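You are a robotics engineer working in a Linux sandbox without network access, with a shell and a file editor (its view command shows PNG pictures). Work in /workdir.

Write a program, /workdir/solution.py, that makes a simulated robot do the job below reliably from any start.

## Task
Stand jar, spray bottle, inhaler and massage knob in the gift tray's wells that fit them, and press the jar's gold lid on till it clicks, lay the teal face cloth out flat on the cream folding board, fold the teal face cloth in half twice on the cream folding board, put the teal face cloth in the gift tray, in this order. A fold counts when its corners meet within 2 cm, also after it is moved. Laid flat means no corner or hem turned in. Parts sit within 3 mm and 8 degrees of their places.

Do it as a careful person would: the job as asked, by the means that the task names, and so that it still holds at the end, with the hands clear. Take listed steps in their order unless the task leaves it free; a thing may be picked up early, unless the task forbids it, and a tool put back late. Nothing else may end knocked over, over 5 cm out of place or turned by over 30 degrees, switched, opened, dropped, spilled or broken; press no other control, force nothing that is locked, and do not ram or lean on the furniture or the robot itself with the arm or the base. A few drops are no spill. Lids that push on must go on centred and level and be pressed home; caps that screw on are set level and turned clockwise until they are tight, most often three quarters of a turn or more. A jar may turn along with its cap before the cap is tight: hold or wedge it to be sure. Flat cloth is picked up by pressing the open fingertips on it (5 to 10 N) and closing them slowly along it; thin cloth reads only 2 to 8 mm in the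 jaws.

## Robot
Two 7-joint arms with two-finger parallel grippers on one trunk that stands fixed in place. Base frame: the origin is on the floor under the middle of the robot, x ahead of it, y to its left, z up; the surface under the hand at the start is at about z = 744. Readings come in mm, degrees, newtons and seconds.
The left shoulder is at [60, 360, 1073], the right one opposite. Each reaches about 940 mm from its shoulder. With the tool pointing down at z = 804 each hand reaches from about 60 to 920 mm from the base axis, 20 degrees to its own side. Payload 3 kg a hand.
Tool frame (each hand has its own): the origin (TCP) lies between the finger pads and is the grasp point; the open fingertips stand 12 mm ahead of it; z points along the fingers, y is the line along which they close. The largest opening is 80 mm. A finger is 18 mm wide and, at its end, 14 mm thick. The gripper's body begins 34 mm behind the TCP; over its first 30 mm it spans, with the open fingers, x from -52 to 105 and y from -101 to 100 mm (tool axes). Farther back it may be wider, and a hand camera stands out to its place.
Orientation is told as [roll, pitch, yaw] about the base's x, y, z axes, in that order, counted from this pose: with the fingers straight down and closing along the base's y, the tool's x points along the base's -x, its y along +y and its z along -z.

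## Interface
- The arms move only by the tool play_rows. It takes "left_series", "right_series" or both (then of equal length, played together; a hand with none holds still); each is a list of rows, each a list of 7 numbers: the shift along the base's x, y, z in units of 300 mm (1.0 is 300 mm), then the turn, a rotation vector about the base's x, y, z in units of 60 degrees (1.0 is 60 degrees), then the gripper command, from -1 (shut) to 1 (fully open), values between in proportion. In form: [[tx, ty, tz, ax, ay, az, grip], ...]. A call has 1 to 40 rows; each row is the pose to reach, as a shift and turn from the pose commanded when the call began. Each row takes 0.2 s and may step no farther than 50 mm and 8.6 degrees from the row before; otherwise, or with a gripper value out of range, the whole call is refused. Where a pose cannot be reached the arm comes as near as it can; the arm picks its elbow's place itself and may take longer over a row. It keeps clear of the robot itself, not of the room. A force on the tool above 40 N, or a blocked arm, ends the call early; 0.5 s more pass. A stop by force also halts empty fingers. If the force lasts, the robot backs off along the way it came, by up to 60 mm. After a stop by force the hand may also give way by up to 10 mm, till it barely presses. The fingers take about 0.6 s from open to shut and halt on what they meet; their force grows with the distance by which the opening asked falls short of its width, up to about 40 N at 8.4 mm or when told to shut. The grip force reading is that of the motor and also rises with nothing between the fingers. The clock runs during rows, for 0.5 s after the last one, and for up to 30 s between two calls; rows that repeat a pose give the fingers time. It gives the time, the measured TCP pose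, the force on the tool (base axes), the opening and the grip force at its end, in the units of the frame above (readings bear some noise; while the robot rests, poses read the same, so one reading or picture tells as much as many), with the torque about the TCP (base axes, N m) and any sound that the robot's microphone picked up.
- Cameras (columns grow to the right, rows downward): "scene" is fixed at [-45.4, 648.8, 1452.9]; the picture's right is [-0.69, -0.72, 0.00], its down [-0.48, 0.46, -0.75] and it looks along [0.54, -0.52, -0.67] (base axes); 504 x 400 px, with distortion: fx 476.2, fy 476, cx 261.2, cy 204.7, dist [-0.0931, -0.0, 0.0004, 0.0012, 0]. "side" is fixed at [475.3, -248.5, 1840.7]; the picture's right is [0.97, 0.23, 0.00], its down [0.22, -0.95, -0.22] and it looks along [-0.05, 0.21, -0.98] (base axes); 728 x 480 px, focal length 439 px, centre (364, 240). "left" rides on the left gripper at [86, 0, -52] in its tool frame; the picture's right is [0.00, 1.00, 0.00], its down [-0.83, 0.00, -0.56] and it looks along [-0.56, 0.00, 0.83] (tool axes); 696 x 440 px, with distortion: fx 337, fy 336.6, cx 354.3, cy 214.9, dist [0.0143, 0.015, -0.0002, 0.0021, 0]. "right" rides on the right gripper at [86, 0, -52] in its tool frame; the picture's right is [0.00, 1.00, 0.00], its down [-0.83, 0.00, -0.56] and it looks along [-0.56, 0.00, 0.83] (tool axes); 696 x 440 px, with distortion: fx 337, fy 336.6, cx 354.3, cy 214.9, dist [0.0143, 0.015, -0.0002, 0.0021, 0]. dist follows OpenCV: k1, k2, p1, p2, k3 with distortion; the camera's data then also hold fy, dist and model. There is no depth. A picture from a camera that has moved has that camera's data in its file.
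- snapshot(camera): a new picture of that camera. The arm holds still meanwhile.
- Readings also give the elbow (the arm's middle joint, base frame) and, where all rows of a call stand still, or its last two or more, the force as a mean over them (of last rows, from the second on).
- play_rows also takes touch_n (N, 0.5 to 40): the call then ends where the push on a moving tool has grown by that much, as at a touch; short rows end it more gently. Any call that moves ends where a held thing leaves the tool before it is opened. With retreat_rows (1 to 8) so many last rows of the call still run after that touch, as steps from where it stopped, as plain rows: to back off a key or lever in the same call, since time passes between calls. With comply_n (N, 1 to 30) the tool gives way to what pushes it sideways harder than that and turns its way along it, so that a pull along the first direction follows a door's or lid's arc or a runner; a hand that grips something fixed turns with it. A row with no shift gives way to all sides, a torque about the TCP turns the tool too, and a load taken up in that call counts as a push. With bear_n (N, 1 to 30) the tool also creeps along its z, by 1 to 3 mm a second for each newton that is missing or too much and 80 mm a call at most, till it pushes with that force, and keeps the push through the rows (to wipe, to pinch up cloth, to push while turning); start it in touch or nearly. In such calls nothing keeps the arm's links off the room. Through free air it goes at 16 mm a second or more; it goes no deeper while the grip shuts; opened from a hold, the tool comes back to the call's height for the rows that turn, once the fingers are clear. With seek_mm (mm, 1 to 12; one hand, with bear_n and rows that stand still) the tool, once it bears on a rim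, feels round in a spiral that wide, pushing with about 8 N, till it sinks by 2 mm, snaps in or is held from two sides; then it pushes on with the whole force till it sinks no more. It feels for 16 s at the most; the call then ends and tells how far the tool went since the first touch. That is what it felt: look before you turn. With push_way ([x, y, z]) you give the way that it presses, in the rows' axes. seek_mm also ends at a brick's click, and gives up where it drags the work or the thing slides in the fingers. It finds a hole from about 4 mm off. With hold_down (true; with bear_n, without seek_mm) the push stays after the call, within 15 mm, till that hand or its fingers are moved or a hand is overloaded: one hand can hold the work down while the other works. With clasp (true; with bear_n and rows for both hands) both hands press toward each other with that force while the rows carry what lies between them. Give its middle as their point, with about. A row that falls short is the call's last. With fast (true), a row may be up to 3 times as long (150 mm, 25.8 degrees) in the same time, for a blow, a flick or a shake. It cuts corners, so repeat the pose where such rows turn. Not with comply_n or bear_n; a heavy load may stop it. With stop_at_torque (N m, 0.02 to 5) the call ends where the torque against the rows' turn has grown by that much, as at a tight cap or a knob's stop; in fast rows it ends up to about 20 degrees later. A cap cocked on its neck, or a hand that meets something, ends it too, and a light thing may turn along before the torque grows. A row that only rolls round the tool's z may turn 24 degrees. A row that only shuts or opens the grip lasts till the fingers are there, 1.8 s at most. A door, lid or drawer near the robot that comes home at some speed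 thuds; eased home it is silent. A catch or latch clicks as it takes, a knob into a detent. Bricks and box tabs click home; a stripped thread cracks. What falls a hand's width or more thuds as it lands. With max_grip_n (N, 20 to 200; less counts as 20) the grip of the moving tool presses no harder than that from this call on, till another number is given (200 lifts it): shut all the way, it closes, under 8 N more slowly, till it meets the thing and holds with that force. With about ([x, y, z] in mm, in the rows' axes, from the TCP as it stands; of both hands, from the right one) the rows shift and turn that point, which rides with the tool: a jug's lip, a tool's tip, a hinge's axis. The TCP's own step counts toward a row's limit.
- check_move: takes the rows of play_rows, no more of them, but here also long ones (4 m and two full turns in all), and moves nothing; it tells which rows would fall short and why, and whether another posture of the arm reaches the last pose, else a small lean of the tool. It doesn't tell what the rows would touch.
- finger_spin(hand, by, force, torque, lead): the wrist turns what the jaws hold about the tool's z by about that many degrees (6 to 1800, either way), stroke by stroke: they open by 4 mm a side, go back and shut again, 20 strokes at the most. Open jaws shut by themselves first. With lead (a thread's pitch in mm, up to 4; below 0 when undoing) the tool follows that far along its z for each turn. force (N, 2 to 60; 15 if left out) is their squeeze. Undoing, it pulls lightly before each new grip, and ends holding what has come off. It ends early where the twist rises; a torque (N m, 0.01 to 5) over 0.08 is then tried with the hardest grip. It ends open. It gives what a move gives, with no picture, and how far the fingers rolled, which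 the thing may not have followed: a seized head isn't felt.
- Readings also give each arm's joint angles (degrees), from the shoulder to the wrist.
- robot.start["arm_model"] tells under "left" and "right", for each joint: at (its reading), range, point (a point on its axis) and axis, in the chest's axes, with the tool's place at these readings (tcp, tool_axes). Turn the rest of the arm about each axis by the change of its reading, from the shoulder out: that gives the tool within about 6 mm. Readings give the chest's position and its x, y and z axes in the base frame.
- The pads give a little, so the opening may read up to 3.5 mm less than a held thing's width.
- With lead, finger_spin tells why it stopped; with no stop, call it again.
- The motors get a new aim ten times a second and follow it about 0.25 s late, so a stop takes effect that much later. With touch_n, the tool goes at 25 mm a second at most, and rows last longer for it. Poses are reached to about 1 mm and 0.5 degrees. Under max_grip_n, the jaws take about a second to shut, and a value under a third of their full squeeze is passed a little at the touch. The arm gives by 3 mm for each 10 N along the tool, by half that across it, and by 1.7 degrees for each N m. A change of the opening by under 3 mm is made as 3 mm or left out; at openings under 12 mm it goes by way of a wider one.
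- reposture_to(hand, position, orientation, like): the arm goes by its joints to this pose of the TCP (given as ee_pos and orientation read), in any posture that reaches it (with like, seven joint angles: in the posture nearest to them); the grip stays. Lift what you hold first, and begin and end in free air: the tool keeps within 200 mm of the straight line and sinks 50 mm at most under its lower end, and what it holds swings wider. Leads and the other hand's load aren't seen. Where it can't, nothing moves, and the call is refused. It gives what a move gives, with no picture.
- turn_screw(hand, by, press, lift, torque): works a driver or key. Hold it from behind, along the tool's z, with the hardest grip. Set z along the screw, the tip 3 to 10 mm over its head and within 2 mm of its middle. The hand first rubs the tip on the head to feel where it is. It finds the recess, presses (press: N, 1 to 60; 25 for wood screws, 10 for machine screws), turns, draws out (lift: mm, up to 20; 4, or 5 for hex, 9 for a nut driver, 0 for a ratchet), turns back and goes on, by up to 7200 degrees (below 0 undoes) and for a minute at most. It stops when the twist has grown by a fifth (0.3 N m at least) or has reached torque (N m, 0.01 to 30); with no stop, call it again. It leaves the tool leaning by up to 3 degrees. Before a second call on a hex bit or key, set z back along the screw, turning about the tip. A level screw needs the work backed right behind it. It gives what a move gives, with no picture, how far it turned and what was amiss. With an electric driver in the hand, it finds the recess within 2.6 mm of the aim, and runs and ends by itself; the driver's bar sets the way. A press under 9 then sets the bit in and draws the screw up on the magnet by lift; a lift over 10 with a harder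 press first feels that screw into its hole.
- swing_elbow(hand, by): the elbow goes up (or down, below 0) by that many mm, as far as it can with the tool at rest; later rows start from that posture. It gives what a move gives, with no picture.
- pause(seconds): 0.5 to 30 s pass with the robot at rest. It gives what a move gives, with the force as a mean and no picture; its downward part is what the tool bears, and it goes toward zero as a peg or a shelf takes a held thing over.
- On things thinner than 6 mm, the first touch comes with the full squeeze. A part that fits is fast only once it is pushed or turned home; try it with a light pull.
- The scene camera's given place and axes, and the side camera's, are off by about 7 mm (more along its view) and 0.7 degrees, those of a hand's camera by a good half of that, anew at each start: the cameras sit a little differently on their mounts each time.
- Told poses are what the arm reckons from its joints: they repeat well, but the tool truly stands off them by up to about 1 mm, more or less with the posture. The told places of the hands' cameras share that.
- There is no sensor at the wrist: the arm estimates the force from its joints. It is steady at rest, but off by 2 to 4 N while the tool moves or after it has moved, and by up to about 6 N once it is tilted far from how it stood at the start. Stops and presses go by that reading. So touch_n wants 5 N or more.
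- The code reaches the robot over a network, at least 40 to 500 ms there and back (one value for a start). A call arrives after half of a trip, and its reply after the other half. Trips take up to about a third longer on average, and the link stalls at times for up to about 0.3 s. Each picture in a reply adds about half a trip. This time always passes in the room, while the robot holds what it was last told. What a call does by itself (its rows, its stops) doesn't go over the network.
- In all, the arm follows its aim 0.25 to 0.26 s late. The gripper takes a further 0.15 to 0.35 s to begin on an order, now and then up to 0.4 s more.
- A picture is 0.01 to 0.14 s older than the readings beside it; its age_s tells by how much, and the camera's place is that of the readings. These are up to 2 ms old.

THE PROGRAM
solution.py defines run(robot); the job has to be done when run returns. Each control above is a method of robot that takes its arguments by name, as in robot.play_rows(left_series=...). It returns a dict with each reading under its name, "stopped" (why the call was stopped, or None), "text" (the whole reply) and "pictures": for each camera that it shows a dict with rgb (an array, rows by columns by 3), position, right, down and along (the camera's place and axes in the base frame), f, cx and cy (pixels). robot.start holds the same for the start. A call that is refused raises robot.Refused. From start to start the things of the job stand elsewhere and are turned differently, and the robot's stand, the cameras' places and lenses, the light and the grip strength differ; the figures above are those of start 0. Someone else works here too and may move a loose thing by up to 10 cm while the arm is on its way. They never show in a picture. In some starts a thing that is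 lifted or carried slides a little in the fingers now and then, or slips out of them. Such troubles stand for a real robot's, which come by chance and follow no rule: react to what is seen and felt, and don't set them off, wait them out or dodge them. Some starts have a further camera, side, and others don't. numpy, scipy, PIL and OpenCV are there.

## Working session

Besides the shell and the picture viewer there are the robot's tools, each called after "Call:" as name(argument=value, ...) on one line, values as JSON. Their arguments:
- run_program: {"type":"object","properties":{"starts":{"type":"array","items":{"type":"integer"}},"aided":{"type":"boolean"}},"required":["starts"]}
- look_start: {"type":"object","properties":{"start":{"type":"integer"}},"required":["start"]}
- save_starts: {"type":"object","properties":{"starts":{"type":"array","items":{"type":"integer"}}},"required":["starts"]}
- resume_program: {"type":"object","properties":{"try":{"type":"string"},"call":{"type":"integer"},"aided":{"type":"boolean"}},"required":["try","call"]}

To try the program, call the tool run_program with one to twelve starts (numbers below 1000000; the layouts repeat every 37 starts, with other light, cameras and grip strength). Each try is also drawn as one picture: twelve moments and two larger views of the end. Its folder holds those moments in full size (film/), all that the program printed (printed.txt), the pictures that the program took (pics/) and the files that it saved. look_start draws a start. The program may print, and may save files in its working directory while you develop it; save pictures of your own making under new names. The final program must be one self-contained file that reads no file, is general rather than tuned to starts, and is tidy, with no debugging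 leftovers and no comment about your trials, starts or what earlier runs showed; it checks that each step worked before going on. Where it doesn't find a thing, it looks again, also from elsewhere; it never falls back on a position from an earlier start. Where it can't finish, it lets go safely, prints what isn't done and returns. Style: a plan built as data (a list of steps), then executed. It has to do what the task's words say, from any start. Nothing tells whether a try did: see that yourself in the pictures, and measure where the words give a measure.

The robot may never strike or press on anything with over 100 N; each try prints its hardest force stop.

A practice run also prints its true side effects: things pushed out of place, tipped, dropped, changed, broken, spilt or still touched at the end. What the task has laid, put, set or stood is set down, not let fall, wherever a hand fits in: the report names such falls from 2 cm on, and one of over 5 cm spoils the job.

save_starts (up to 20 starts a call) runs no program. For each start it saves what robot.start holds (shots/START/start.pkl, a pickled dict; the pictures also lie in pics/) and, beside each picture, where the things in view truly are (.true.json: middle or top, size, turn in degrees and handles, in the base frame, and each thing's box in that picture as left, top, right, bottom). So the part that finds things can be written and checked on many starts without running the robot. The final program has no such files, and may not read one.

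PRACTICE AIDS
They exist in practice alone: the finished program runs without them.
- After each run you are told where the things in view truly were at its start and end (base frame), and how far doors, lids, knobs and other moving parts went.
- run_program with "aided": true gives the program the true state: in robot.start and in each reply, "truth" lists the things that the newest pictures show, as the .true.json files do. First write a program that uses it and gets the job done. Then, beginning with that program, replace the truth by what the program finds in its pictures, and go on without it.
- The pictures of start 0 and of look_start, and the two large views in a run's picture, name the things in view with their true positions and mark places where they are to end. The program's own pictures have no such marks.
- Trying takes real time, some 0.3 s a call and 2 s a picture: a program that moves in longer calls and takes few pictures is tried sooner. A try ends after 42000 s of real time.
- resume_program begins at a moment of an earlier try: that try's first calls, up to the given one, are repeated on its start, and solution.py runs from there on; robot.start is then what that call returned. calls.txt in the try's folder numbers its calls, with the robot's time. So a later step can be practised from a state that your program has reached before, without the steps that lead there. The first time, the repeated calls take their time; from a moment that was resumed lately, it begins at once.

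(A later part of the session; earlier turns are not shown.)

```bash
cd /workdir; cat src/70_fold.py
```

```text
# ---------------------------------------------------------------- spreading, folding and stowing the cloth

ROUNDS = 20
MEETING_ONCE, MEETING_TWICE = 23.0, 19.0    # how far apart the tips of a good fold are seen
CREASE_TO_TIP = 142.0
MOST_BUCKLE = 24.0  # how far the longest layer may be pushed up the tray's wall
HALF, QUARTER = (156, 302), (158, 158)      # the sides of the folded cloth

FIRST_SKEW = 10.0   # the first fold is made askew, since the second one leaves its outer layer short

# A pinch: the jaws' opening; how far inside the edge its middle lies; the roll that brings the outer finger down
# beside the layers; how far it draws the cloth toward the edge; how far beyond the TCP the edge falls when let go;
# and the least width that the jaws read with all layers in them.
Bite = namedtuple("Bite", "opening depth roll drag lead least")
RIDGE = Bite(CLOTH_BITE, 0, 0, 0, 0, 2)
ONE_LAYER = Bite(CLOTH_BITE, 16, 4, 12, 32, 2)
CORNER_TIP = Bite(32.0, 12, 5, 10, 23, 2)
TWO_LAYERS = Bite(CLOTH_BITE, 16, 8, 15, 31, 6.4)
FOUR_LAYERS = Bite(56.0, 24, 12, 0, 43, 10.2)

Handling = namedtuple("Handling", "cost pinches bite paths")     # each path begins with the pose of its pinch


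def has_sides(box, sides):
    return bool((np.abs(np.linalg.norm(box[1:3] - box[:2], axis=1) - sides) < 20).all())


def best(plans, good_enough=45):
    """The first of these plans that is good enough, else the best."""
    found = []
    for plan in plans:
        found.append(plan)
        if plan.cost < good_enough:
            break
    return min(found, key=first)


def allow_for_lean(path, inward, height):
    """A leaning hand holds the cloth beside its TCP, and it lets the edge fall farther ahead, as does a raised one."""
    ahead, aside = at_height([inward, across(inward)], 0)
    overshoot = max(40 * (path[-1].R[:, 2] @ ahead - 0.2), 0) + 0.4 * (path[-1].p[2] - BOARD_Z - height)
    path = [shifted(pose, -20 * (pose.R[:, 2] @ aside) * aside) for pose in path]
    return path[:-2] + [shifted(pose, -overshoot * ahead) for pose in path[-2:]]


class Folder(Packer):
    """Handles the cloth: each move is planned from a fresh picture, and judged by the next."""

    def __init__(self, robot):
        super().__init__(robot)
        self.cloth = None
        self.misses = []
        self.side = None        # where the second fold leaves the corners: 1 at the left, -1 at the right
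        self.ahead = None       # in the tray, the direction of the cloth that lay ahead on the board

    def see_cloth(self, near=None):
        """Look straight down on the whole cloth."""
        room = self.room
        if near is None:
            near = np.mean([block[:2] for block in room.cloth], 0) if room.cloth else room.board
        for _ in range(3):
            cloth = self.note_cloth(self.view_of(at_height(near, BOARD_Z), 450)) \
                or self.search(self.note_cloth, near - room.board, "face cloth")
            aside, near = dist(cloth.middle, near), cloth.middle
            if aside < (90 if cloth.whole else 10):
                break
        self.cloth = cloth
        return cloth

    def misgiving(self, pinch):
        return sum(60 for place in self.misses if dist(place, pinch.edge) < 20)

    def handling(self, pinches, ways, bite=ONE_LAYER):
        """The best way for hands to make these pinches and pass these (point, turn about the vertical)."""
        options = {hand: [] for hand in pinches}
        for hand, pinch in pinches.items():
            for yaw, (cost, pose) in {yaw: (cost, pose) for cost, yaw, pose in self.room.pinching(hand, pinch, bite)[::-1]}.items():
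                if all(max(abs(yaw), abs(yaw + change)) <= MOST_YAW for _, change in ways[hand]):
                    costs, poses = zip(*(self.room.reaching(hand, point, yaw + change) for point, change in ways[hand]))
                    options[hand].append((cost + self.misgiving(pinch) + max(costs), [pose, *poses]))
        found = [Handling(math.inf, pinches, bite, None)]
        for choice in itertools.product(*options.values()):
            paths = {hand: path for hand, (_, path) in zip(options, choice)}
            gap = min(hands_apart(dict(zip(paths, poses)), bite.opening) for poses in zip(*paths.values())) if len(paths) > 1 else 99
            if gap > 18:
                found.append(Handling(sum(map(first, choice)) + max(45 - gap, 0), pinches, bite, paths))
        return min(found, key=first)

    def pinch(self, plan):
        """Take hold of the cloth. Returns whether all hands of the plan have it."""
        arms, poses = self.arms, {}
        if len(plan.paths) == 1:
            self.park(OTHER[next(iter(plan.paths))])
        for hand in sorted(plan.paths, key=lambda hand: -dist(arms.pose(hand).p, PARK[hand].p)):
            edge, inward = plan.pinches[hand]
            if self.follow(hand, shifted(plan.paths[hand][0], 90 * UP), plan.bite.opening):
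                self.misses += 4 * [edge]
                return False
            close = sight_cloth(arms.look(hand), edge - 70, edge + 70, 400)
            found = close and (edge if plan.bite is RIDGE and close.covers(edge[None]) else close.pinch_near(edge).edge)
            log('pinch error', close and found - edge) #DBG
            if close is None or dist(found, edge) > 16:
                self.misses.append(edge)
                return False
            poses[hand] = shifted(plan.paths[hand][0], at_height(inward * ((found - edge) @ inward), 0))
        arms.pinch(poses, plan.bite.opening)
        missed = [plan.pinches[hand].edge for hand in poses if arms.width(hand) < plan.bite.least]
        if missed:
            self.misses += missed
            arms.move({hand: [shifted(arms.pose(hand), 10 * UP)] for hand in poses})
            self.release(poses, plan.bite.opening)
        return not missed

    def release(self, hands, opening):
        arms = self.arms
        arms.play({hand: [(arms.pose(hand), opening)] for hand in hands})
        arms.move({hand: [shifted(arms.pose(hand), 90 * UP)] for hand in hands}, step=30.0)

    def handle(self, plan, halt=None, step=30.0):
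        """Pinch, carry and let go as planned, resting at the pose `halt`. Returns whether all went through."""
        arms = self.arms
        if plan.cost == math.inf:
            raise Trouble("the hands find no way to take the face cloth")
        if not self.pinch(plan):
            return False
        stop = None
        if halt:
            stop = arms.move({hand: path[1:halt + 1] for hand, path in plan.paths.items()}, step=step)
            if not stop:
                arms.play({hand: [(path[halt], 0.0)] * 5 for hand, path in plan.paths.items()})
        if not stop:
            stop = arms.move({hand: path[(halt or 0) + 1:] for hand, path in plan.paths.items()}, step=step)
        if stop and any(arms.width(hand) > 2 for hand in plan.paths):
            arms.move({hand: [shifted(arms.pose(hand), 30 * UP), shifted(path[-1], 70 * UP), shifted(path[-1], 15 * UP)]
                       for hand, path in plan.paths.items()}, step=step)
        self.release(plan.paths, plan.bite.opening)
        self.misses.clear()
        return not stop

    # Spreading. Hung from any point, the cloth trails a corner; hung from a corner, the opposite one; hung from a
    # corner and from a point beside the opposite one, two neighbouring corners; and hung from these it is flat.

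    def flat_middle(self):
        return self.room.board + (-22, np.clip((170 - self.room.board[1]) / 4, -22, 22))

    def lay_flat(self):
        moves = ((self.sheet_plans, self.flat_middle()), (self.triangle_plans, self.room.board + (-60, 30)),
                 (self.trail_plans, self.room.board + (-60, 50)))
        near, history = None, []
        for _ in range(ROUNDS):
            cloth = self.see_cloth(near)
            tips = cloth.square()
            if tips is not None and (np.abs(tips - self.room.board) < BOARD_HALF).all():
                cost, self.side = min(self.foldings(tips))
                if cost < math.inf:
                    return True
            for plans, place in moves:
                plan = None if history[-3:] == [plans] * 3 else min(plans(cloth), key=first, default=None)
                if plan and plan.cost < 650:
                    history.append(plans)
                    near = place if self.handle(plan, halt=3) else None
                    break
            else:
                history.clear()
        raise Trouble("the face cloth did not come to lie flat")

    def drape(self, pinches, span, depth, end):
        """Lift the cloth with both hands `span` apart, and draw it from the table's near edge up to `end`."""
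        line = pinches["left"].edge - pinches["right"].edge
        change, start = wrap(90 - heading(line)), self.room.low[0] - 10
        middle = (pinches["left"].edge + pinches["right"].edge) / 2
        ways = {}
        for hand, (edge, inward) in pinches.items():
            y = end[1] + SIDE[hand] * span / 2
            halfway = (middle + (start, end[1])) / 2 + SIDE[hand] * np.linalg.norm(line) / 2 * direction(90 - change / 2)
            ways[hand] = [(at_height(edge + 15 * inward, BOARD_Z + 80), 0), (at_height(halfway, BOARD_Z + 0.8 * depth), change / 2)]
            ways[hand] += [(np.array([x, y, BOARD_Z + height]), change) for x, height in (
                (start, depth + 30), (start + 100, depth - 35), (max(end[0] - 90, start + 150), 85), (end[0], 26))]
        return self.handling(pinches, ways)

    def sheet_plans(self, cloth):
        """Take a corner, and the one at the other end of its hem."""
        for corner, hem in itertools.product(cloth.corners, (0, 1)):
            along, inward = corner.hems[hem], corner.hems[1 - hem]
            ends = [(50 * (other_hem != hem) + 50 * (other.hems[1 - other_hem] @ inward < 0.3), other.tip, other.pinch(other_hem))
                    for other in cloth.corners for other_hem in (0, 1) if -other.hems[other_hem] @ unit(other.tip - corner.tip) > 0.8]
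            ends += [(120, bulge.edge, bulge) for bulge in cloth.bulges()[:3] if unit(bulge.edge - corner.tip) @ along > 0.96]
            for doubt, tip, pinch in ends:
                length, line = dist(tip, corner.tip), unit(tip - corner.tip)
                doubt += CLOTH_SIDE - length + 2 * max(55 - cloth.hem_run(corner, 1 - hem), 0)
                if line @ along > 0.8 and 0.72 < length / CLOTH_SIDE < 1.04 and abs(line[1]) > 0.35 and doubt < 220:
                    pinches = dict(zip(HANDS, sorted((corner.pinch(hem), pinch), key=lambda p: -p.edge[1])))
                    plan = self.drape(pinches, CLOTH_SIDE - 2 * CORNER_INSET - 10, CLOTH_SIDE - 20,
                                      self.flat_middle() + (CLOTH_SIDE / 2 - ONE_LAYER.lead, 0))
                    yield plan._replace(cost=plan.cost + doubt)

    def triangle_plans(self, cloth):
        """Take one end of a long-drawn cloth, and its edge beside the other end."""
        left, right = sorted(cloth.ends(), key=lambda pinch: -pinch.edge[1])
        if dist(left.edge, right.edge) < 1.12 * CLOTH_SIDE or unit(left.edge - right.edge)[1] < 0.35:
            return
        for hand, end, other in (("right", right, left), ("left", left, right)):
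            places = [(200, end.edge + 80 * spin(angle) @ unit(other.edge - end.edge)) for angle in (-40, 40)]
            for corner, hem in itertools.product(cloth.corners, (0, 1)):
                run = min(cloth.hem_run(corner, hem) - 15, 100)
                if dist(corner.tip, end.edge) < 45 and run >= 45:
                    places.append((2 * (100 - run), corner.tip + run * corner.hems[hem]))
            for doubt, place in places:
                beside = cloth.pinch_near(place)
                span = max(dist(other.edge, beside.edge) - 25, CLOTH_SIDE)
                end = self.room.board + (60, span / 2 - 90) - np.clip((self.room.board[1] - 75) / 150, 0, 1) * np.array([45, 55])
                plan = self.drape({hand: beside, OTHER[hand]: other}, span, 250, end)
                yield plan._replace(cost=plan.cost + doubt + 50 * (hand == "left"))

    def trail_plans(self, cloth):
        """Take a corner, a bulge or any of the cloth, and draw it out from the board's near right to its far left."""
        start, way = self.room.board + (-175, -140), direction(62)
        holds = [(0, Pinch(corner.tip + 4 * corner.hems.sum(0), unit(corner.hems.sum(0))), ONE_LAYER) for corner in cloth.corners]
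        holds += [(100 + 15 * rank, pinch, ONE_LAYER) for rank, pinch in enumerate(cloth.bulges()[:5])]
        holds += [(300, Pinch(cloth.middle + 30 * way, -way), RIDGE) for way in ring(8)]
        for (penalty, pinch, bite), hand, share in itertools.product(holds, HANDS, (1.0, 0.7)):
            if share < 1 and plan.cost < math.inf:
                continue
            for extra, change in ((0, wrap(heading(-way) - heading(pinch.inward))), (30, wrap(heading(way) - heading(pinch.inward), 180))):
                ways = [(at_height(pinch.edge + 20 * pinch.inward, BOARD_Z + 90), 0),
                        (at_height(0.7 * pinch.edge + 0.3 * start, BOARD_Z + 390), change / 2)]
                ways += [(at_height(start + share * along * way, BOARD_Z + height), change)
                         for along, height in ((0, 430), (20, 370), (130, 345), (270, 255), (370, 130), (415, 34))]
                plan = self.handling({hand: pinch}, {hand: ways}, bite)
                yield plan._replace(cost=plan.cost + penalty + extra + 400 * (1 - share))
            if plan.cost < 40 and hand == HANDS[0] and share == 1:
                return

    # Folding and stowing.

    def turn_over(self, pinches, targets, bite, height):
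        """Bring pinched edges over onto their targets, letting go at that height."""
        ways = {}
        for hand, (edge, inward) in pinches.items():
            start, end = edge + 16 * inward, targets[hand] - (bite.drag + bite.lead) * unit(targets[hand] - edge)
            ways[hand] = [(at_height(start + share * (end - start), BOARD_Z + up), 0)
                          for share, up in ((0.1, 65), (0.35, 105), (0.65, 105), (0.92, height + 30), (1, height))]
        plan = self.handling(pinches, ways, bite)
        return plan._replace(paths=plan.paths and {hand: allow_for_lean(path, pinches[hand].inward, height) for hand, path in plan.paths.items()})

    def first_fold(self, tips, side):
        """Both hands bring the near corners onto the far ones. The second fold is to go to that side."""
        pinches, targets = {}, {}
        for hand, (near, far, other) in zip(HANDS, (tips[[3, 2, 0]], tips[[0, 1, 3]])):
            inset = CORNER_INSET * unit(other - near)
            pinches[hand] = Pinch(near + inset, unit(far - near))
            beyond = 4.0 if side == SIDE[hand] else 1.5
            targets[hand] = far + inset + side * FIRST_SKEW * unit(tips[2] - tips[1]) + beyond * unit(far - near)
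        return self.turn_over(pinches, targets, CORNER_TIP, 28)

    def second_folds(self, box, side):
        """One hand brings a short edge onto the one at that side, holding it near its two corners."""
        ahead = unit(box[1] - box[0])
        for inset, hand in itertools.product((45, 60, 30, 80, 100), HANDS):
            edge, target = (box[1:3] - inset * ahead)[::side]
            plan = self.turn_over({hand: Pinch(edge, unit(target - edge))}, {hand: target + 5 * ahead}, TWO_LAYERS, 36)
            yield plan._replace(cost=plan.cost + 2 * abs(inset - 45))

    def towing(self, hand, pinch, ways):
        """The best way to pass these (point, turn about the vertical, roll) at the slant of the pinch, lest the layers shear."""
        found, blocks = [Handling(math.inf, {hand: pinch}, FOUR_LAYERS, None)], self.room.hard_blocks()
        for cost, yaw, pose in self.room.pinching(hand, pinch, FOUR_LAYERS):
            if all(abs(yaw + change) <= MOST_YAW for _, change, _ in ways):
                poses = [Pose(point, turn(UP, change) @ turn(at_height(across(pinch.inward), 0), roll) @ pose.R) for point, change, roll in ways]
                cost += self.misgiving(pinch) + max(self.room.crowding(hand, pose, CLOTH_BITE, blocks) for pose in poses)
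                found.append(found[0]._replace(cost=cost, paths={hand: [pose, *poses]}))
        return min(found, key=first)

    def stowings(self, box, side):
        """One hand takes the folded cloth by its last fold and tows it in over the tray's rim, which draws each layer taut."""
        tray, spine = self.room.tray, (box[:2] if side > 0 else box[2:]).mean(0)
        middle, inward = tray.point(COMPARTMENT), unit(box.mean(0) - spine)
        end = dist(spine, box.mean(0)) - FOUR_LAYERS.lead
        entry, *others = sorted((direction(tray.yaw + angle) for angle in (0, 180, 90)), key=lambda way: way[1])
        courses = [(0, entry, 260), (25, entry, 190), *((150, way, 130) for way in (entry, *others))]
        for (penalty, way, run_up), ease, off_middle in itertools.product(courses, (0, 10), (0, 18, -18)):
            change, shift = wrap(heading(way) - heading(-inward)), off_middle * unit(box[1] - box[0])
            ways = [(at_height(spine + shift + along * inward, BOARD_Z + height), 0, 0) for along, height in ((45, 100), (70, 215))]
            ways += [(at_height(middle + spin(change) @ shift + along * way, TRAY_FLOOR_Z + height), change, roll) for along, height, roll in (
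                (-run_up, 215, 0), (-run_up, 178, 0), (-0.62 * run_up, 122, 0), (-0.33 * run_up, 85, 4),
                (end - 24, 62 + ease / 2, 12), (end - ease / 2, 36 + ease, 12 + ease / 2))]
            for hand in self.nearest_hands((spine + middle) / 2):
                plan = self.towing(hand, Pinch(spine + shift, inward), ways)
                yield plan._replace(cost=plan.cost + penalty + 2 * ease + abs(off_middle))

    def foldings(self, tips):
        """For each side to which the second fold may go, what the folding and stowing of a flat cloth would cost."""
        half = np.array([tips[:2].mean(0), tips[1], tips[2], tips[2:].mean(0)]) - 10 * unit(tips[1] - tips[0])
        for side in (-1, 1):
            quarter = (half + half[[3, 2, 2, 3] if side > 0 else [0, 1, 1, 0]]) / 2 - 10 * side * unit(tips[2] - tips[1])
            costs = [self.first_fold(tips, side).cost, best(self.second_folds(half, side)).cost, best(self.stowings(quarter, side)).cost]
            yield sum(costs), side

    def see_tips(self, box, corner):
        """Look down on a corner of the folded cloth, as steeply as the wall allows, for the tips of its layers."""
        tip, views = at_height(box[corner], BOARD_Z + 17), []
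        for hand, yaw, back in itertools.product(HANDS, (0, 90, -90), (0, 30, 60, 90)):
            pose = self.room.viewpoint(hand, tip - (back, 0, 0), 210, yaw)
            if pose is not None:
                aside = dist((pose.p + pose.R @ CAMERA_SPOT)[:2], tip[:2])
                views.append((aside + abs(yaw) / 2 + max(30 - reach_left(hand, pose), 0) + dist(tip, SHOULDER[hand]) / 20, hand, pose))
        _, hand, pose = min(views, key=first)
        self.travel(hand, pose)
        return layer_tips(self.arms.look(hand), box, corner, tip[2])

    def see_stack(self, box):
        """The tips of the twice folded cloth. A half that lies hidden under the other shows by its crease."""
        corner, outline = 1 + (self.side > 0), self.cloth.outline
        ahead, out = unit(box[1] - box[0]), unit(box[corner] - box[3 - corner])
        hidden = (outline[(box[corner] - outline) @ out < 50] @ ahead).min() + CREASE_TO_TIP
        tips = self.see_tips(box, corner)
        if tips and hidden < (tips @ ahead).min():
            tips.append(np.mean(tips, 0) + (hidden - np.mean(tips @ ahead)) * ahead)
        log('stack', round(min(scatter(tips), 99), 1), len(tips)) #DBG
        return np.array(tips)

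    def see_box(self, near, ahead=(1, 0)):
        box = self.see_cloth(near).box(ahead)
        log('box', *box, dist(box[0], box[1]), dist(box[1], box[2]), self.cloth.area) #DBG
        return box

    def fold_once(self):
        tips = self.cloth.square()
        self.handle(self.first_fold(tips, self.side), step=24.0)
        box = self.see_box(tips[1:3].mean(0) - (70, 0))
        return has_sides(box, HALF) and all(scatter(self.see_tips(box, corner)) < MEETING_ONCE for corner in (1, 2))

    def fold_again(self):
        box = self.cloth.box((1, 0))
        for _ in range(3):
            done = self.handle(best(self.second_folds(box, self.side)), step=24.0)
            box = self.see_box(box.mean(0) + (0, done * self.side * CLOTH_SIDE / 4))
            if done or not has_sides(box, HALF):
                break
        return has_sides(box, QUARTER) and scatter(self.see_stack(box)) < MEETING_TWICE

    def see_stowed(self, margin):
        """Whether the folded cloth lies in the tray's compartment, to within that margin."""
        tray = self.room.tray
        box = self.see_box(tray.point(COMPARTMENT), self.ahead)
        log('inside', np.abs(tray.local(self.cloth.outline) - COMPARTMENT).max(0)) #DBG
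        return has_sides(box, QUARTER) and (np.abs(tray.local(self.cloth.outline) - COMPARTMENT) < COMPARTMENT_HALF + margin).all()

    def stow(self):
        box = self.cloth.box((1, 0))
        self.see_tray()
        for _ in range(3):
            plan = best(self.stowings(box, self.side))
            if self.handle(plan, halt=4, step=24.0):
                break
            box = self.see_box(box.mean(0))
            if not has_sides(box, QUARTER):
                return False
        (path,) = plan.paths.values()
        self.ahead = spin(angles_of(path[-1].R)[0] - angles_of(path[0].R)[0]) @ (box[1] - box[0])
        self.see_tray()
        return self.see_stowed(18)

    def slide(self, box, shift, change):
        """Shift the folded cloth, and turn it about its middle, under the shut fingertips. Its layers go as one."""
        arms, room, ways = self.arms, self.room, []
        for hand, yaw in itertools.product(HANDS, (0, 45, -45, 90, -90)):
            cost, start = room.reaching(hand, at_height(box.mean(0), BOARD_Z + 27), yaw)
            end = Pose(start.p + at_height(shift, 0), turn(UP, change) @ start.R)
            ways.append((cost + room.crowding(hand, end, 0, room.hard_blocks()) + abs(yaw) / 10, hand, start, end))
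        cost, hand, start, end = min(ways, key=first)
        if cost == math.inf or self.travel(hand, shifted(start, 35 * UP), 0.0):
            return
        arms.go(hand, shifted(start, 12 * UP))
        arms.go(hand, shifted(start, -10 * UP), touch_n=5)
        sunk = arms.pose(hand).p - start.p
        arms.play({hand: [(shifted(between(start, end, share), sunk), 0.0) for share in (0, *np.linspace(0, 1, 11), 1)]},
                  bear_n=4, push_way=[0, 0, -1])
        arms.go(hand, shifted(arms.pose(hand), 50 * UP), step=20.0)

    def even_out(self):
        """Slide the cloth against the wall that its corners face, till the shortest layer has come up with the others."""
        tray, box = self.room.tray, self.cloth.box(self.ahead)
        before = self.see_stack(box)
        if not len(before):
            return False
        facing = self.side * unit(box[2] - box[1])
        change = wrap(tray.yaw - heading(facing), 90)
        out = spin(change) @ facing
        wall = (tray.point(COMPARTMENT) - box.mean(0)) @ out + COMPARTMENT_HALF[0]
        tip_gaps, edge_gaps = (wall - (points - box.mean(0)) @ facing for points in (before, box))
        self.slide(box, min(tip_gaps.max() - 2, edge_gaps.min() + MOST_BUCKLE) * out, change)
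        after = self.see_stack(self.cloth.box(self.ahead)) if self.see_stowed(12) else []
        if not len(after):
            return False
        sideways = max(np.ptp(before @ across(facing)), np.ptp(after @ across(out)))
        log('EVEN', round(change), tip_gaps, edge_gaps.min().round(), 'M', round(scatter(before)), 'u', np.ptp(after @ out).round(1), 'v', sideways.round(1)) #DBG
        return math.hypot(0.8 * np.ptp(after @ out), sideways) < MEETING_TWICE
```

```bash
cd /workdir; cat src/65_rigid.py
```

```text
# ---------------------------------------------------------------- packing the round things

TRIES = 16

# What a hand carries. In the tool frame, `held` is its stance, and `rest` the foot and axes that are to be set upright.
Load = namedtuple("Load", "hand thing held rest pattern opening")


class Packer(Worker):
    """Brings the round things to their places, by way of the board where one hand cannot do it alone."""

    def pack(self, thing):
        for _ in range(TRIES):
            if thing not in self.room.stances:
                self.search_thing(thing)
            if any(self.at_place(thing) and self.accept(thing) for _ in range(2)):
                return True
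            moved, spot, grasp = self.next_transfer(thing)
            if grasp is None:
                self.nudge(thing)
            elif self.take(moved, grasp):
                if spot is None and self.arms.width(grasp.hand) < moved.grip_width + 1.5:
                    self.put_lid_on() if thing is LID else self.put_in_well()
                if self.load:
                    self.set_down(spot)
        raise Trouble(f"the {thing.name} did not get to its place")

    def at_place(self, thing):
        stance = self.room.stances[thing]
        return stands(stance) and dist(stance.p, self.place_of(thing)) < 5

    def next_transfer(self, thing):
        """What to move next for this thing's sake: (which thing, spot on the board or None for its place, grasp or None)."""
        room = self.room
        here, goal, without = room.stances[thing], self.place_of(thing), (JAR,) if thing is LID else ()
        options = [(cost, None, take) for cost, take, _ in room.transfers(thing, here, goal, without)[:1]
                   if room.stands_level(thing, here)]
        staged = any(dist(thing.middle(here)[:2], spot[:2]) < 20 for spot in room.free_spots(thing))
        if not (options and (staged or options[0][0] < 70)):
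            for spot in room.free_spots(thing):
                there = room.transfers(thing, here, spot) if dist(here.p, spot) > 20 or not stands(here) else []
                onward = there and room.transfers(thing, upright(spot), goal, without)
                if onward:
                    options.append((there[0][0] + onward[0][0] + 40, spot, there[0][1]))
                    if there[0][2].cost + onward[0][1].cost < 60:
                        break
        if not stands(here) and not (staged and options):
            for spot in room.free_spots(thing)[:3]:
                options += [(cost + 250, spot, take) for cost, take, _ in room.transfers(thing, here, spot, laying=True)[:1]]
        if min(options, key=first, default=[math.inf])[0] > 450:
            for spot, laying in itertools.product(room.free_spots(thing)[:2], (False,) if stands(here) else (False, True)):
                options += [(cost + 250 + 100 * laying, spot, take) for cost, take, _ in room.transfers(thing, here, spot, (), laying, True)[:1]]
        _, spot, take = min(options, key=first, default=(0, None, None))
        if take and take.cost < 100:
            return thing, spot, take
        neighbours = [t for t in room.stances if t is not thing and t not in self.placed and dist(room.stances[t].p, here.p) < 170]
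        for other in sorted(neighbours, key=lambda t: dist(room.stances[t].p, here.p)):
            eased = min((g.cost for hand in HANDS for g in room.grasps(hand, thing, here, [other] if take else neighbours)), default=math.inf)
            if eased < (take.cost - 50 if take else math.inf):
                for aside in reversed(room.free_spots(other)):
                    for _, taking, putting in room.transfers(other, room.stances[other], aside)[:1]:
                        if dist(aside, here.p) > 170 and putting.cost < 60:
                            return other, aside, taking
        return thing, spot, take

    def nudge(self, thing):
        """Push a thing that no hand can take toward the open board, with shut fingers."""
        push = self.room.pushing(thing)
        if push is None:
            raise Trouble(f"no hand finds room to move the {thing.name}")
        arms, (_, hand, start, end) = self.arms, push
        self.room.failures.append(Grasp(0, hand, start, 0, 0))
        if not (self.travel(hand, shifted(start, 70 * UP), 0.0) or arms.go(hand, shifted(start, 45 * UP))):
            arms.go(hand, start, touch_n=6)
            sunk = max(arms.pose(hand).p[2] - start.p[2] - 6, 0) * UP
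            arms.go(hand, *(shifted(between(start, end, share), sunk) for share in (0.25, 1)), touch_n=20, ease=False)
        arms.go(hand, shifted(arms.pose(hand), 80 * UP))
        self.search_thing(thing)

    def take(self, thing, grasp):
        """Grip the thing. Returns whether it is in the hand."""
        arms, room, (_, hand, pose, width, opening) = self.arms, self.room, grasp
        expected = room.stances[thing]
        rise = thing.hull(expected)[:, 2].max() - pose.p[2] + FINGERTIP + 8
        above = shifted(pose, (rise + 25) * UP)
        stop = self.travel(hand, above, opening)
        view = arms.look(hand)
        self.note_things(view)
        seen = self.note_thing(view, thing)
        if not seen:
            self.search_thing(thing)
        stance = room.stances[thing]
        if dist(stance.p, expected.p) > 8 or stance.R[:, 2] @ expected.R[:, 2] < 0.99:
            return False
        if not seen:
            stop = self.travel(hand, above, opening)
        height = (pose.p - expected.p) @ expected.R[:, 2]
        pose = shifted(pose, stance.p - expected.p + height * (stance.R - expected.R)[:, 2])
        if not (stop or arms.go(hand, shifted(pose, rise * UP)) or arms.go(hand, pose, touch_n=9)):
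            arms.grip(hand, 0.0)
            if -5 < arms.width(hand) - width < 8:
                view, across_jaws, axis = arms.look(hand), pose.R[:, 1], stance.R[:, 2]
                skew = wrap(math.degrees(math.asin(np.clip(axis @ across_jaws, -1, 1))), 90)
                R = turn(np.cross(across_jaws, axis), skew) @ stance.R
                stance = fit_outline([view], thing, Pose(thing.middle(stance) - thing.height / 2 * R[:, 2], R), reaches=(4.0, 2.0))
                held = relative(view.hand, stance)
                self.load = Load(hand, thing, held, held, Pattern(view, thing, stance), opening)
                del room.stances[thing]
                return True
            arms.grip(hand, opening)
        room.failures.append(grasp)
        arms.go(hand, shifted(arms.pose(hand), (rise + 25) * UP))
        return False

    def load_stance(self):
        return absolute(self.arms.pose(self.load.hand), self.load.held)

    def carry(self, base, height, without=()):
        """Bring the load to that height over `base` and look at it. Returns the picture, or None."""
        hand, thing, held, rest, _, opening = self.load
        put = self.room.putting(hand, rest, base, opening, without)
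        if put.cost == math.inf:
            return None
        stop = self.travel(hand, holding_pose(rest, put.yaw, base + height * UP), 0.0, load=thing.hull(held), step=32.0)
        view = self.look_at_load()
        return None if stop else view

    def look_at_load(self, swings=(0,)):
        """A picture, by which a load that has slid is measured anew; None if it is lost."""
        hand, thing, held, rest, pattern, _ = self.load
        if self.arms.dropped(hand):
            self.let_go()
            self.search_thing(thing)
            return None
        view = self.arms.look(hand)
        now = relative(view.hand, pattern.follow(view, self.load_stance(), swings))
        log('inhand', thing.name, now.p - held.p, round(lean_for(now) - lean_for(held), 1)) #DBG
        self.load = self.load._replace(held=now, rest=absolute(now, relative(held, rest)))
        thing.shadow(view, self.load_stance(), view.hidden)
        return view

    def let_go(self, stance=None):
        """Open the jaws a little and rise clear of the load, which is to be left at that stance."""
        arms, (hand, thing, *_, opening) = self.arms, self.load
        stance = self.room.stances[thing] = stance or self.load_stance()
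        self.load = None
        arms.grip(hand, opening - 4)
        here = arms.pose(hand)
        arms.go(hand, Pose(at_height(here.p, max(thing.hull(stance)[:, 2].max(), here.p[2] - 20) + FINGERTIP + 30), here.R))

    def lower(self, base, beyond):
        """Bring the load's foot to just over `base`, and on down till it touches."""
        arms, hand, rest = self.arms, self.load.hand, self.load.rest
        yaw = angles_of(arms.pose(hand).R)[0]
        heights = [h for h in (20, 5) if h < absolute(arms.pose(hand), rest).p[2] - base[2] or h == 5]
        if arms.go(hand, *(holding_pose(rest, yaw, base + h * UP) for h in heights)) is None:
            arms.go(hand, holding_pose(rest, yaw, base - beyond * UP), touch_n=6)

    def feel_in(self, mouth, depth):
        """Lower the load over or into a mouth, trying places round it while it meets the rim. Returns whether it went."""
        arms, (hand, thing, held, *_) = self.arms, self.load
        yaw = angles_of(arms.pose(hand).R)[0]
        offsets = [np.zeros(3), *(at_height(2.5 * direction(yaw + angle), 0) for angle in (0, 180, 60, 240, 120, 300))]
        while offsets and abs(lean_for(self.load.held) - lean_for(held)) < 13:
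            self.lower(mouth + offsets.pop(0), depth + 4)
            felt = self.load_stance()
            log('depth', felt.p - mouth + depth * UP) #DBG
            if arms.dropped(hand):
                return True
            if felt.p[2] > mouth[2] - depth / 2:
                self.look_at_load(swings=range(-16, 17, 2))
            seen = self.load_stance()
            if seen.p[2] < mouth[2] - depth / 2 and stands(seen):
                return True
            arms.go(hand, shifted(arms.pose(hand), max(mouth[2] + 6 - seen.p[2], 3) * UP))
            toward_rim = (felt.R - seen.R)[:, 2].round(2)       # the foot swings to the side on which it was held up
            offsets.sort(key=lambda offset: offset @ toward_rim * (-1 if thing is LID else 1))
        arms.go(hand, shifted(arms.pose(hand), 30 * UP))
        return False

    def set_down(self, spot=None):
        """Stand the load on the board: on that spot, else on the first that will do; failing that, lay it there."""
        thing = self.load.thing
        for laying, base in itertools.product((False, True), ([] if spot is None else [spot]) + self.room.free_spots(thing)):
            if laying:
                self.load = self.load._replace(rest=on_its_side(thing, self.load.held))
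            if self.carry(base, 25):
                self.lower(base, 10)
                self.let_go(upright(base))
                if laying:
                    self.search_thing(thing)
            if self.load is None:
                return
        raise Trouble(f"the {thing.name} could not be set down")

    def find_tray_again(self):
        """Look from higher up for a tray that is no longer where it was."""
        hand, thing, held = self.load[:3]
        self.follow(hand, self.room.viewpoint(hand, at_height(self.room.tray.middle, RIM_Z), 330) or PARK[hand], 0.0,
                    load=thing.hull(held), step=32.0)
        view = self.look_at_load()
        return view is not None and self.note_tray(view)

    def trails_cloth(self, view):
        """Whether the picture shows the cloth round the load's foot, at a place where it did not lie."""
        thing, stance = self.load.thing, self.load_stance()
        round_foot = thing.revolve(np.full(3, thing.radius + 6), np.array([-5, 5, 15])) @ stance.R.T + stance.p
        behind = view.on_plane(view.project(round_foot), CLOTH_Z)
        cloth = sight_cloth(view, behind.min(0) - 100, behind.max(0) + 100)
        log('trails', cloth and (cloth.area, cloth.covers(behind).sum())) #DBG
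        return cloth is not None and sum(cloth.covers(behind) & ~self.room.near_cloth(behind)) > 10

    def strip_cloth(self):
        """Trail the clinging cloth over the board, pinch it with the free hand, and draw the load out of it."""
        arms, room, (hand, _, _, rest, *_) = self.arms, self.room, self.load
        free, way = OTHER[hand], direction(SIDE[hand] * 75)
        start = room.board + (-100, 0) - 170 * way
        *trail, pull = (absolute(Pose(at_height(start + along * way, BOARD_Z + height), turn(at_height(across(way), 0), slant)),
                                 holding_pose(rest, SIDE[hand] * -15, np.zeros(3)))
                        for along, height, slant in ((0, 400, 0), (130, 320, 0), (270, 230, 15), (370, 130, 35), (490, 320, 40)))
        _, pose = room.reaching(free, at_height(start + 140 * way, BOARD_Z + FINGERTIP + 2), heading(way))
        if arms.go(hand, shifted(arms.pose(hand), 200 * UP), *trail, step=30.0) or self.follow(free, shifted(pose, 110 * UP), CLOTH_BITE):
            return
        tail = sight_cloth(arms.look(free), pose.p[:2] - 70, pose.p[:2] + 70, 400)
        if tail:
            arms.pinch({free: Pose(at_height(tail.middle, pose.p[2]), pose.R)}, CLOTH_BITE)
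            arms.go(hand, pull, touch_n=25)
            arms.grip(free, CLOTH_BITE)
            arms.go(free, shifted(arms.pose(free), 150 * UP))
        self.note_cloth(arms.look(free))

    def over_place(self, height, aim, without=()):
        """Carry the load over its place, which `aim` measures in a picture. Returns that place, or None."""
        thing = self.load.thing
        for _ in range(3):
            expected = self.place_of(thing)
            view = self.carry(expected, height, without)
            if view is None:
                return None
            if self.trails_cloth(view):
                self.strip_cloth()
                continue
            place = aim(view)
            if place is not None and dist(place, expected) < 8:
                return place
            if place is None and not self.find_tray_again():
                return None
        return None

    def put_in_well(self):
        thing = self.load.thing
        well = self.over_place(70, lambda view: self.place_of(thing) if self.note_tray(view, thing.name) else None)
        if well is not None and self.feel_in(at_height(well, INSERT_Z), INSERT_Z - well[2]):
            self.let_go(upright(well))

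    def seat_on_jar(self, view):
        jar = fit_outline([view], JAR, self.room.stances[JAR], lowest=INSERT_Z + 2)
        return jar.p + LID_SEAT * UP if edge_match(view, JAR, jar, INSERT_Z + 2) > 0.7 else None

    def put_lid_on(self):
        arms, hand = self.arms, self.load.hand
        seat = self.over_place(60, self.seat_on_jar, (JAR,))
        arms.sounds.clear()
        if seat is not None and self.feel_in(seat + (JAR.height - LID_SEAT) * UP, JAR.height - LID_SEAT + 2):
            if not arms.dropped(hand):
                arms.press(hand, 12, 6)
            self.let_go(upright(self.place_of(LID)))

    def press_lid(self):
        """Bear on the lid's middle with shut fingers till it clicks."""
        arms, room = self.arms, self.room
        for _ in range(3):
            lid = room.stances[LID]
            ways = [(grasp.cost + dist(arms.pose(hand).p, lid.p) / 30, hand, grasp.pose.R)
                    for hand in HANDS for grasp in room.grasps(hand, LID, lid)]
            if "snap" in arms.sounds or not ways:
                break
            _, hand, R = min(ways, key=first)
            offset = LID.height * UP - R @ (9 * np.clip(-angles_of(R)[1] / 5, -1, 1), 0, FINGERTIP)
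            self.travel(hand, Pose(lid.p + offset + 45 * UP, R), 60.0)
            view = arms.look(hand)
            with self.hiding(view, LID):
                seen = confirm(view, LID, lid)[1]
            log('lid seen', seen and seen.p - lid.p) #DBG
            if seen is None or dist(seen.p, lid.p) > 6:
                if not self.accept(LID):
                    return False
                seen = lid = room.stances[LID]
                self.travel(hand, Pose(lid.p + offset + 45 * UP, R), 60.0)
            on_top = Pose(at_height((seen.p + lid.p) / 2, lid.p[2]) + offset, R)
            arms.go(hand, shifted(on_top, 25 * UP), shifted(on_top, 7 * UP), opening=0.0)
            arms.go(hand, shifted(on_top, -3 * UP), touch_n=8)
            arms.press(hand, 30, 8)
            if "snap" not in arms.sounds:
                arms.go(hand, shifted(arms.pose(hand), -9 * UP), step=1.5, ease=False)
            arms.go(hand, shifted(on_top, 50 * UP))
        if "snap" not in arms.sounds:
            print("No click was heard from the lid.")
        return True

    def sits_home(self, view, thing):
        place = self.place_of(thing)
        with self.hiding(view, thing):
            stance = fit_outline([view], thing, upright(place), lowest=INSERT_Z + 2)
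            edges = edge_match(view, thing, stance, INSERT_Z + 2)
            tinted = tint_match(view, thing, stance) if place[2] + thing.tinted[1] > RIM_Z else 1.0
            with view.without({thing: stance}):
                around, seen = view.sample(at_height(stance.p[:2] + (thing.radius + 5) * ring(36), INSERT_Z)[None])
        wedged = thing is JAR and (around[seen][:, 0] < -0.3).sum() > 2     # its green side lies over the well's rim
        log('home', thing.name, stance.p - place, round(edges, 2), round(tinted, 2), wedged) #DBG
        return edges > 0.7 and tinted > 0.4 and dist(stance.p, place) < 4.5 and not wedged

    def accept(self, thing):
        """Check in two pictures, aslant and from above, that the thing is at its place; if not, find out where it is."""
        place = self.place_of(thing)
        hands = sorted(HANDS, key=lambda hand: dist(self.arms.pose(hand).p, place))
        self.placed.add(thing)
        self.room.stances[thing] = upright(place)
        votes = [self.sits_home(self.arms.look(hands[0]), thing)]
        for yaw, aslant in ((0, 0), (-SIDE[hands[0]] * 60, 25), (0, 25)):
            view = self.view_of(self.place_of(thing), 240, hands, yaw, aslant)
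            votes.append(self.sits_home(view, thing) or self.note_tray(view) and self.sits_home(view, thing))
            if sum(votes) == 2:
                return True
        self.placed.discard(thing)
        self.search_thing(thing)
        return False

    def see_tray(self):
        """Look down on the tray's wells and bring its place up to date. Returns the picture."""
        for _ in range(2):
            wells = at_height(self.room.tray.point((0, INSERT_FROM)), RIM_Z)
            view = self.view_of(wells, 260, self.nearest_hands(wells))
            if self.note_tray(view) and self.room.tray.covers(wells):
                break
            with contextlib.suppress(Trouble):
                self.search(self.note_tray, wells[:2] - self.room.board, "gift tray")
        return view

    def check_things(self):
        view = self.see_tray()
        return all(self.sits_home(view, thing) or self.accept(thing) for thing in THINGS[1:])

    def empty_hands(self):
        """Set down what is still held."""
        with contextlib.suppress(Trouble):
            if self.load:
                self.set_down()
        if self.load:
            pose = self.arms.pose(self.load.hand)
            self.arms.go(self.load.hand, Pose(at_height(pose.p, TABLE_Z + FINGERTIP), pose.R), touch_n=6)
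            self.let_go()
```

```bash
cd /workdir; cat src/60_job.py src/90_run.py; cat runs/051_start177/printed.txt | head -50
```

```text
# ---------------------------------------------------------------- looking round and getting about

PARK = {"left": Pose(np.array([330.0, 560.0, 1100.0]), tool()), "right": Pose(np.array([330.0, -480.0, 1100.0]), tool())}
SURVEYS = (((480, 400), (480, -100)), ((420, 250), (420, -200)), ((560, 520), (560, 60)))
SURVEY_Z = 1130.0
LID_SEAT = 30.0         # the shut lid's rim above the jar's foot


class Worker:
    """The robot at its workplace."""

    def __init__(self, robot):
        self.arms = Arms(robot)
        self.room = None
        self.placed = set()
        self.load = None
        self.setbacks = 0

    def park(self, hand):
        if dist(self.arms.pose(hand).p, PARK[hand].p) > 30:
            self.follow(hand, PARK[hand], 80.0)

    def follow(self, hand, goal, opening, load=None, without=(), step=42.0):
        """Go to the goal by a free path. Returns why the move was stopped, or None."""
        arms = self.arms
        for attempt in range(3):
            start = arms.pose(hand)
            path = self.room.path(hand, start, goal, max(opening, arms.width(hand)), load, without)
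            if opening > arms.opening[hand] and path[0].p[2] > start.p[2] + 5:      # the jaws open once they are clear
                arms.go(hand, path.pop(0), step=step)
            stop = arms.go(hand, *path or [goal], opening=opening, step=step)
            if attempt == 0 and (stop == FELL_SHORT or arms.twisted(hand)):
                self.untwist(hand, goal)
            elif stop != FELL_SHORT:
                break
        return stop

    def untwist(self, hand, goal):
        """Bring the arm back to its usual posture, high over the goal and away from the wall."""
        def aloft(point):
            point = np.array([min(point[0], self.room.wall - 200), point[1], max(point[2], 1000)])
            reach = point[:2] - SHOULDER[hand][:2]
            return at_height(SHOULDER[hand][:2] + min(np.linalg.norm(reach), 680) * unit(reach), point[2])

        arms = self.arms
        for side_step in ((0, 0, 0), (0, 0, 0), (60, 0, 0), (20, SIDE[hand] * 60, 0), (30, 0, -20)):
            here = shifted(arms.pose(hand), side_step)
            arms.go(hand, here, Pose(at_height(here.p, max(here.p[2], 900)), here.R), Pose(aloft(here.p), here.R))
            if arms.pose(hand).p[2] > 890:
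                return arms.reposture(hand, aloft(goal.p), float(angles_of(goal.R)[0]))
            arms.raise_elbow(hand)

    def travel(self, hand, goal, opening=80.0, **options):
        self.park(OTHER[hand])
        return self.follow(hand, goal, opening, **options)

    def view_of(self, target, height, hands=HANDS, yaw=0.0, aslant=0.0):
        """A picture of the target by the first of these hands that gets there."""
        for hand in hands:
            pose = self.room.viewpoint(hand, target, height, yaw, aslant)
            if pose is not None:
                self.travel(hand, pose)
                return self.arms.look(hand)
        raise Trouble("no hand gets a view of the place")

    def nearest_hands(self, xy):
        return sorted(HANDS, key=lambda hand: dist(xy[:2], SHOULDER[hand][:2]))

    def survey(self):
        """Find the board, calibrate the hands' cameras on it, and find the tray and the things."""
        arms, views, middle = self.arms, {hand: [] for hand in HANDS}, None
        for places in SURVEYS:
            arms.move({hand: [Pose(at_height(xy, SURVEY_Z), tool(0, 12))] for hand, xy in zip(HANDS, places)}, opening=80.0)
            for hand in HANDS:
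                views[hand].append(arms.look(hand))
            middle = find_board(views["left"] + views["right"])
            if middle is not None:
                break
        else:
            raise Trouble("the folding board was not found")
        self.room = Room(middle)
        for hand, side in (("right", 1), ("left", -1)):
            for count, (height, yaw) in enumerate(((330, 0), (270, 55), (300, 25), (250, -30), (360, 10))):
                views[hand].append(self.view_of(at_height(middle, BOARD_Z), height, [hand], side * yaw))
                if count and (camera := Camera(views[hand], middle)).fits:
                    break
            else:
                raise Trouble(f"the {hand} hand's camera could not be calibrated")
            arms.cameras[hand] = camera
        self.room = Room(np.mean([camera.board for camera in arms.cameras.values()], 0))
        views = [arms.cameras[hand].adopt(view) for hand in ("right", "left") for view in views[hand]]
        if not any(map(self.note_tray, views)):
            self.search(self.note_tray, (0, -330), "gift tray")
        for view in views:
            self.note_things(view)
        view = self.view_of(at_height(self.room.board + (-70, 340), TABLE_Z), 400)
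        self.note_things(view)
        self.note_cloth(view)
        for thing in THINGS:
            if thing not in self.room.stances:
                self.search_thing(thing)
        return True

    def search(self, note, near, name):
        """Look over the table, beginning at that place, till `note` reports success with a picture."""
        spots = sorted(itertools.product((-90, 90), (-330, -110, 110, 350)), key=lambda spot: dist(spot, near))
        for yaw, spot in itertools.product((0, 40), [near, *spots]):
            target = at_height(self.room.board + spot, TABLE_Z)
            found = note(self.view_of(target, 300, self.nearest_hands(target), yaw))
            if found:
                return found
        raise Trouble(f"the {name} was not found")

    def search_thing(self, thing):
        """Find a thing that is not where it was, however it has come to lie."""
        last = self.room.stances.pop(thing, None)
        near = (0, 330) if last is None else np.clip(last.p[:2] - self.room.board, (-140, -400), (140, 430))
        self.search(lambda view: self.examine(view, thing), near, thing.name)

    def examine(self, view, thing):
        """Follow up what looks like the thing in a picture with a second one. Returns whether it is the thing."""
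        room, tried = self.room, []
        with self.hiding(view, thing):
            guesses = guess_stances(view, thing, room.floor_at)
            for middle in map(thing.middle, guesses):
                if len(tried) == 2 or any(dist(middle, other) < 30 for other in tried):
                    continue
                tried.append(middle)
                for yaw, aslant in sorted(((0, 0), (0, 28), (55, 28), (-55, 28)), key=lambda way: abs(
                        dist(unit(view.place - middle), unit([*-math.tan(math.radians(way[1])) * direction(way[0]), 1])) - 0.55))[:2]:
                    second = self.view_of(middle, 230, self.nearest_hands(middle), yaw, aslant)
                    with self.hiding(second, thing):
                        score, stance = max((triangulate([view, second], thing, guess) for guess in guesses), key=first)
                    log('examine', score, thing.middle(stance), tilt(stance), heading(stance.R[:, 2])) #DBG
                    if score:
                        floor = room.floor_at(stance.p) or TABLE_Z
                        level = stands(stance) and abs(stance.p[2] - floor) < 6
                        room.stances[thing] = upright(at_height(thing.middle(stance), floor)) if level else stance
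                        return True
        return False

    def hiding(self, view, thing):
        """Meanwhile the picture does not count where other things cover it from nearer by."""
        place = self.room.stances.get(thing)
        limit = math.inf if place is None else dist(place.p[:2], view.place[:2]) - 5
        return view.without({other: stance for other, stance in self.room.stances.items()
                             if dist(stance.p[:2], view.place[:2]) < limit and other is not thing and (thing, other) != (LID, JAR)})

    def note_things(self, view):
        for thing in THINGS:
            if thing not in self.placed and not (self.load and self.load.thing is thing):
                self.note_thing(view, thing)

    def note_thing(self, view, thing):
        """Update a loose thing's place from a picture. Returns whether that shows it."""
        room, stance = self.room, None
        last = room.stances.get(thing)
        if last is not None:
            with self.hiding(view, thing):
                stance = confirm(view, thing, last, SLIDING if stands(last) else SWIVELLING)[1]
        if stance is None and (last is None or stands(last)):
            stance = find_standing(view, thing, lambda xy: None if room.tray.covers(xy, 15) else room.floor_at(xy))
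        if stance is not None:
            room.stances[thing] = stance
        return stance is not None

    def note_cloth(self, view):
        """The cloth in a picture, or None; the hands will keep clear of it."""
        cloth = sight_cloth(view, self.room.low - 90, self.room.high + 30)
        if cloth:
            self.room.cloth = cloth.blocks()
        return cloth

    def note_tray(self, view, well=None):
        """Update the tray's place from a picture, most exactly at the given empty well. Returns whether that worked."""
        room = self.room
        tray = room.tray and self.fit_tray(view, room.tray, well)
        if tray is None:
            rough = sight_tray(view, room.low, room.high)
            tray = rough and self.fit_tray(view, rough, well)
        if tray is not None:
            room.tray = tray
            room.stances.update({thing: upright(self.place_of(thing)) for thing in self.placed})
        return tray is not None

    def fit_tray(self, view, tray, well):
        """The tray near this place, by its empty wells or else by the things in it; or None."""
        taken = {thing: upright(tray.well(thing.name)) for thing in self.placed if thing.name in WELLS}
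        empty = sorted(set(WELLS) - {thing.name for thing in taken}, key=lambda name: (name != well, -WELLS[name][2]))
        if empty:
            with view.without(taken):
                found = fit_wells(view, tray, empty)
            if found or well:
                return found
        if LID in self.placed:
            taken[LID] = shifted(taken.pop(JAR), LID_SEAT * UP)
        pairs = []
        for thing, stance in taken.items():
            fitted = fit_outline([view], thing, stance, reaches=(9.0, 5.0, 3.0, 2.0), lowest=INSERT_Z + 2)
            if edge_match(view, thing, fitted, INSERT_Z + 2) > 0.7:
                pairs.append((tray.local(stance.p), fitted.p[:2]))
        if len(pairs) < min(max(len(taken), 2), 3):
            return None
        wells, places = np.swapaxes(pairs, 0, 1)
        fit = least_squares(lambda v: (Tray(v[:2], v[2]).point(wells) - places).ravel(), [*tray.middle, tray.yaw])
        log('tray by things', fit.x, fit.fun) #DBG
        return Tray(fit.x[:2], fit.x[2]) if np.abs(fit.fun).max() < 3 else None

    def place_of(self, thing):
        """Where the thing's foot is to end."""
        return self.room.tray.well(JAR.name) + LID_SEAT * UP if thing is LID else self.room.tray.well(thing.name)


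# ---------------------------------------------------------------- the plan

# An action returns whether it worked. If it did not, the work goes on from `back` steps earlier.
Step = namedtuple("Step", "words action arguments back", defaults=((), 0))

PLAN = [Step("find the board, the tray and the things", Folder.survey),
        *(Step(f"stand the {thing.name} in its well", Folder.pack, (thing,)) for thing in (JAR, BOTTLE, INHALER, KNOB)),
        Step("set the gold lid on the jar", Folder.pack, (LID,)),
        Step("press the lid till it clicks", Folder.press_lid, back=1),
        Step("check the things in the tray", Folder.check_things, back=5),
        Step("lay the face cloth out flat on the board", Folder.lay_flat),
        Step("fold the face cloth in half", Folder.fold_once, back=1),
        Step("fold it in half again", Folder.fold_again, back=2),
        Step("put it in the gift tray", Folder.stow, back=3),
        Step("even out its edges against the tray's wall", Folder.even_out, back=4),
        Step("check the things in the tray once more", Folder.check_things, back=11)]
MOST_SETBACKS = 14
PATIENCE = 3000.0       # seconds after which a step that fails is not tried again


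def run(robot):
    worker, number = Folder(robot), 0
    while number < len(PLAN):
        step = PLAN[number]
        try:
            worked = step.action(worker, *step.arguments)
        except Exception as trouble:
            print(f"Could not {step.words}: {trouble}")
            worked = False
            worker.empty_hands()
        number += 1 if worked else -step.back
        worker.setbacks += not worked
        if not worked and (worker.setbacks > MOST_SETBACKS or worker.arms.reading["clock"] > PATIENCE):
            print("Not done:", "; ".join(step.words for step in PLAN[number:]))
            break
    if worker.room:
        for hand in HANDS:
            worker.park(hand)
Could not stand the massage knob in its well: the massage knob did not get to its place
Could not stand the massage knob in its well: the massage knob did not get to its place
```

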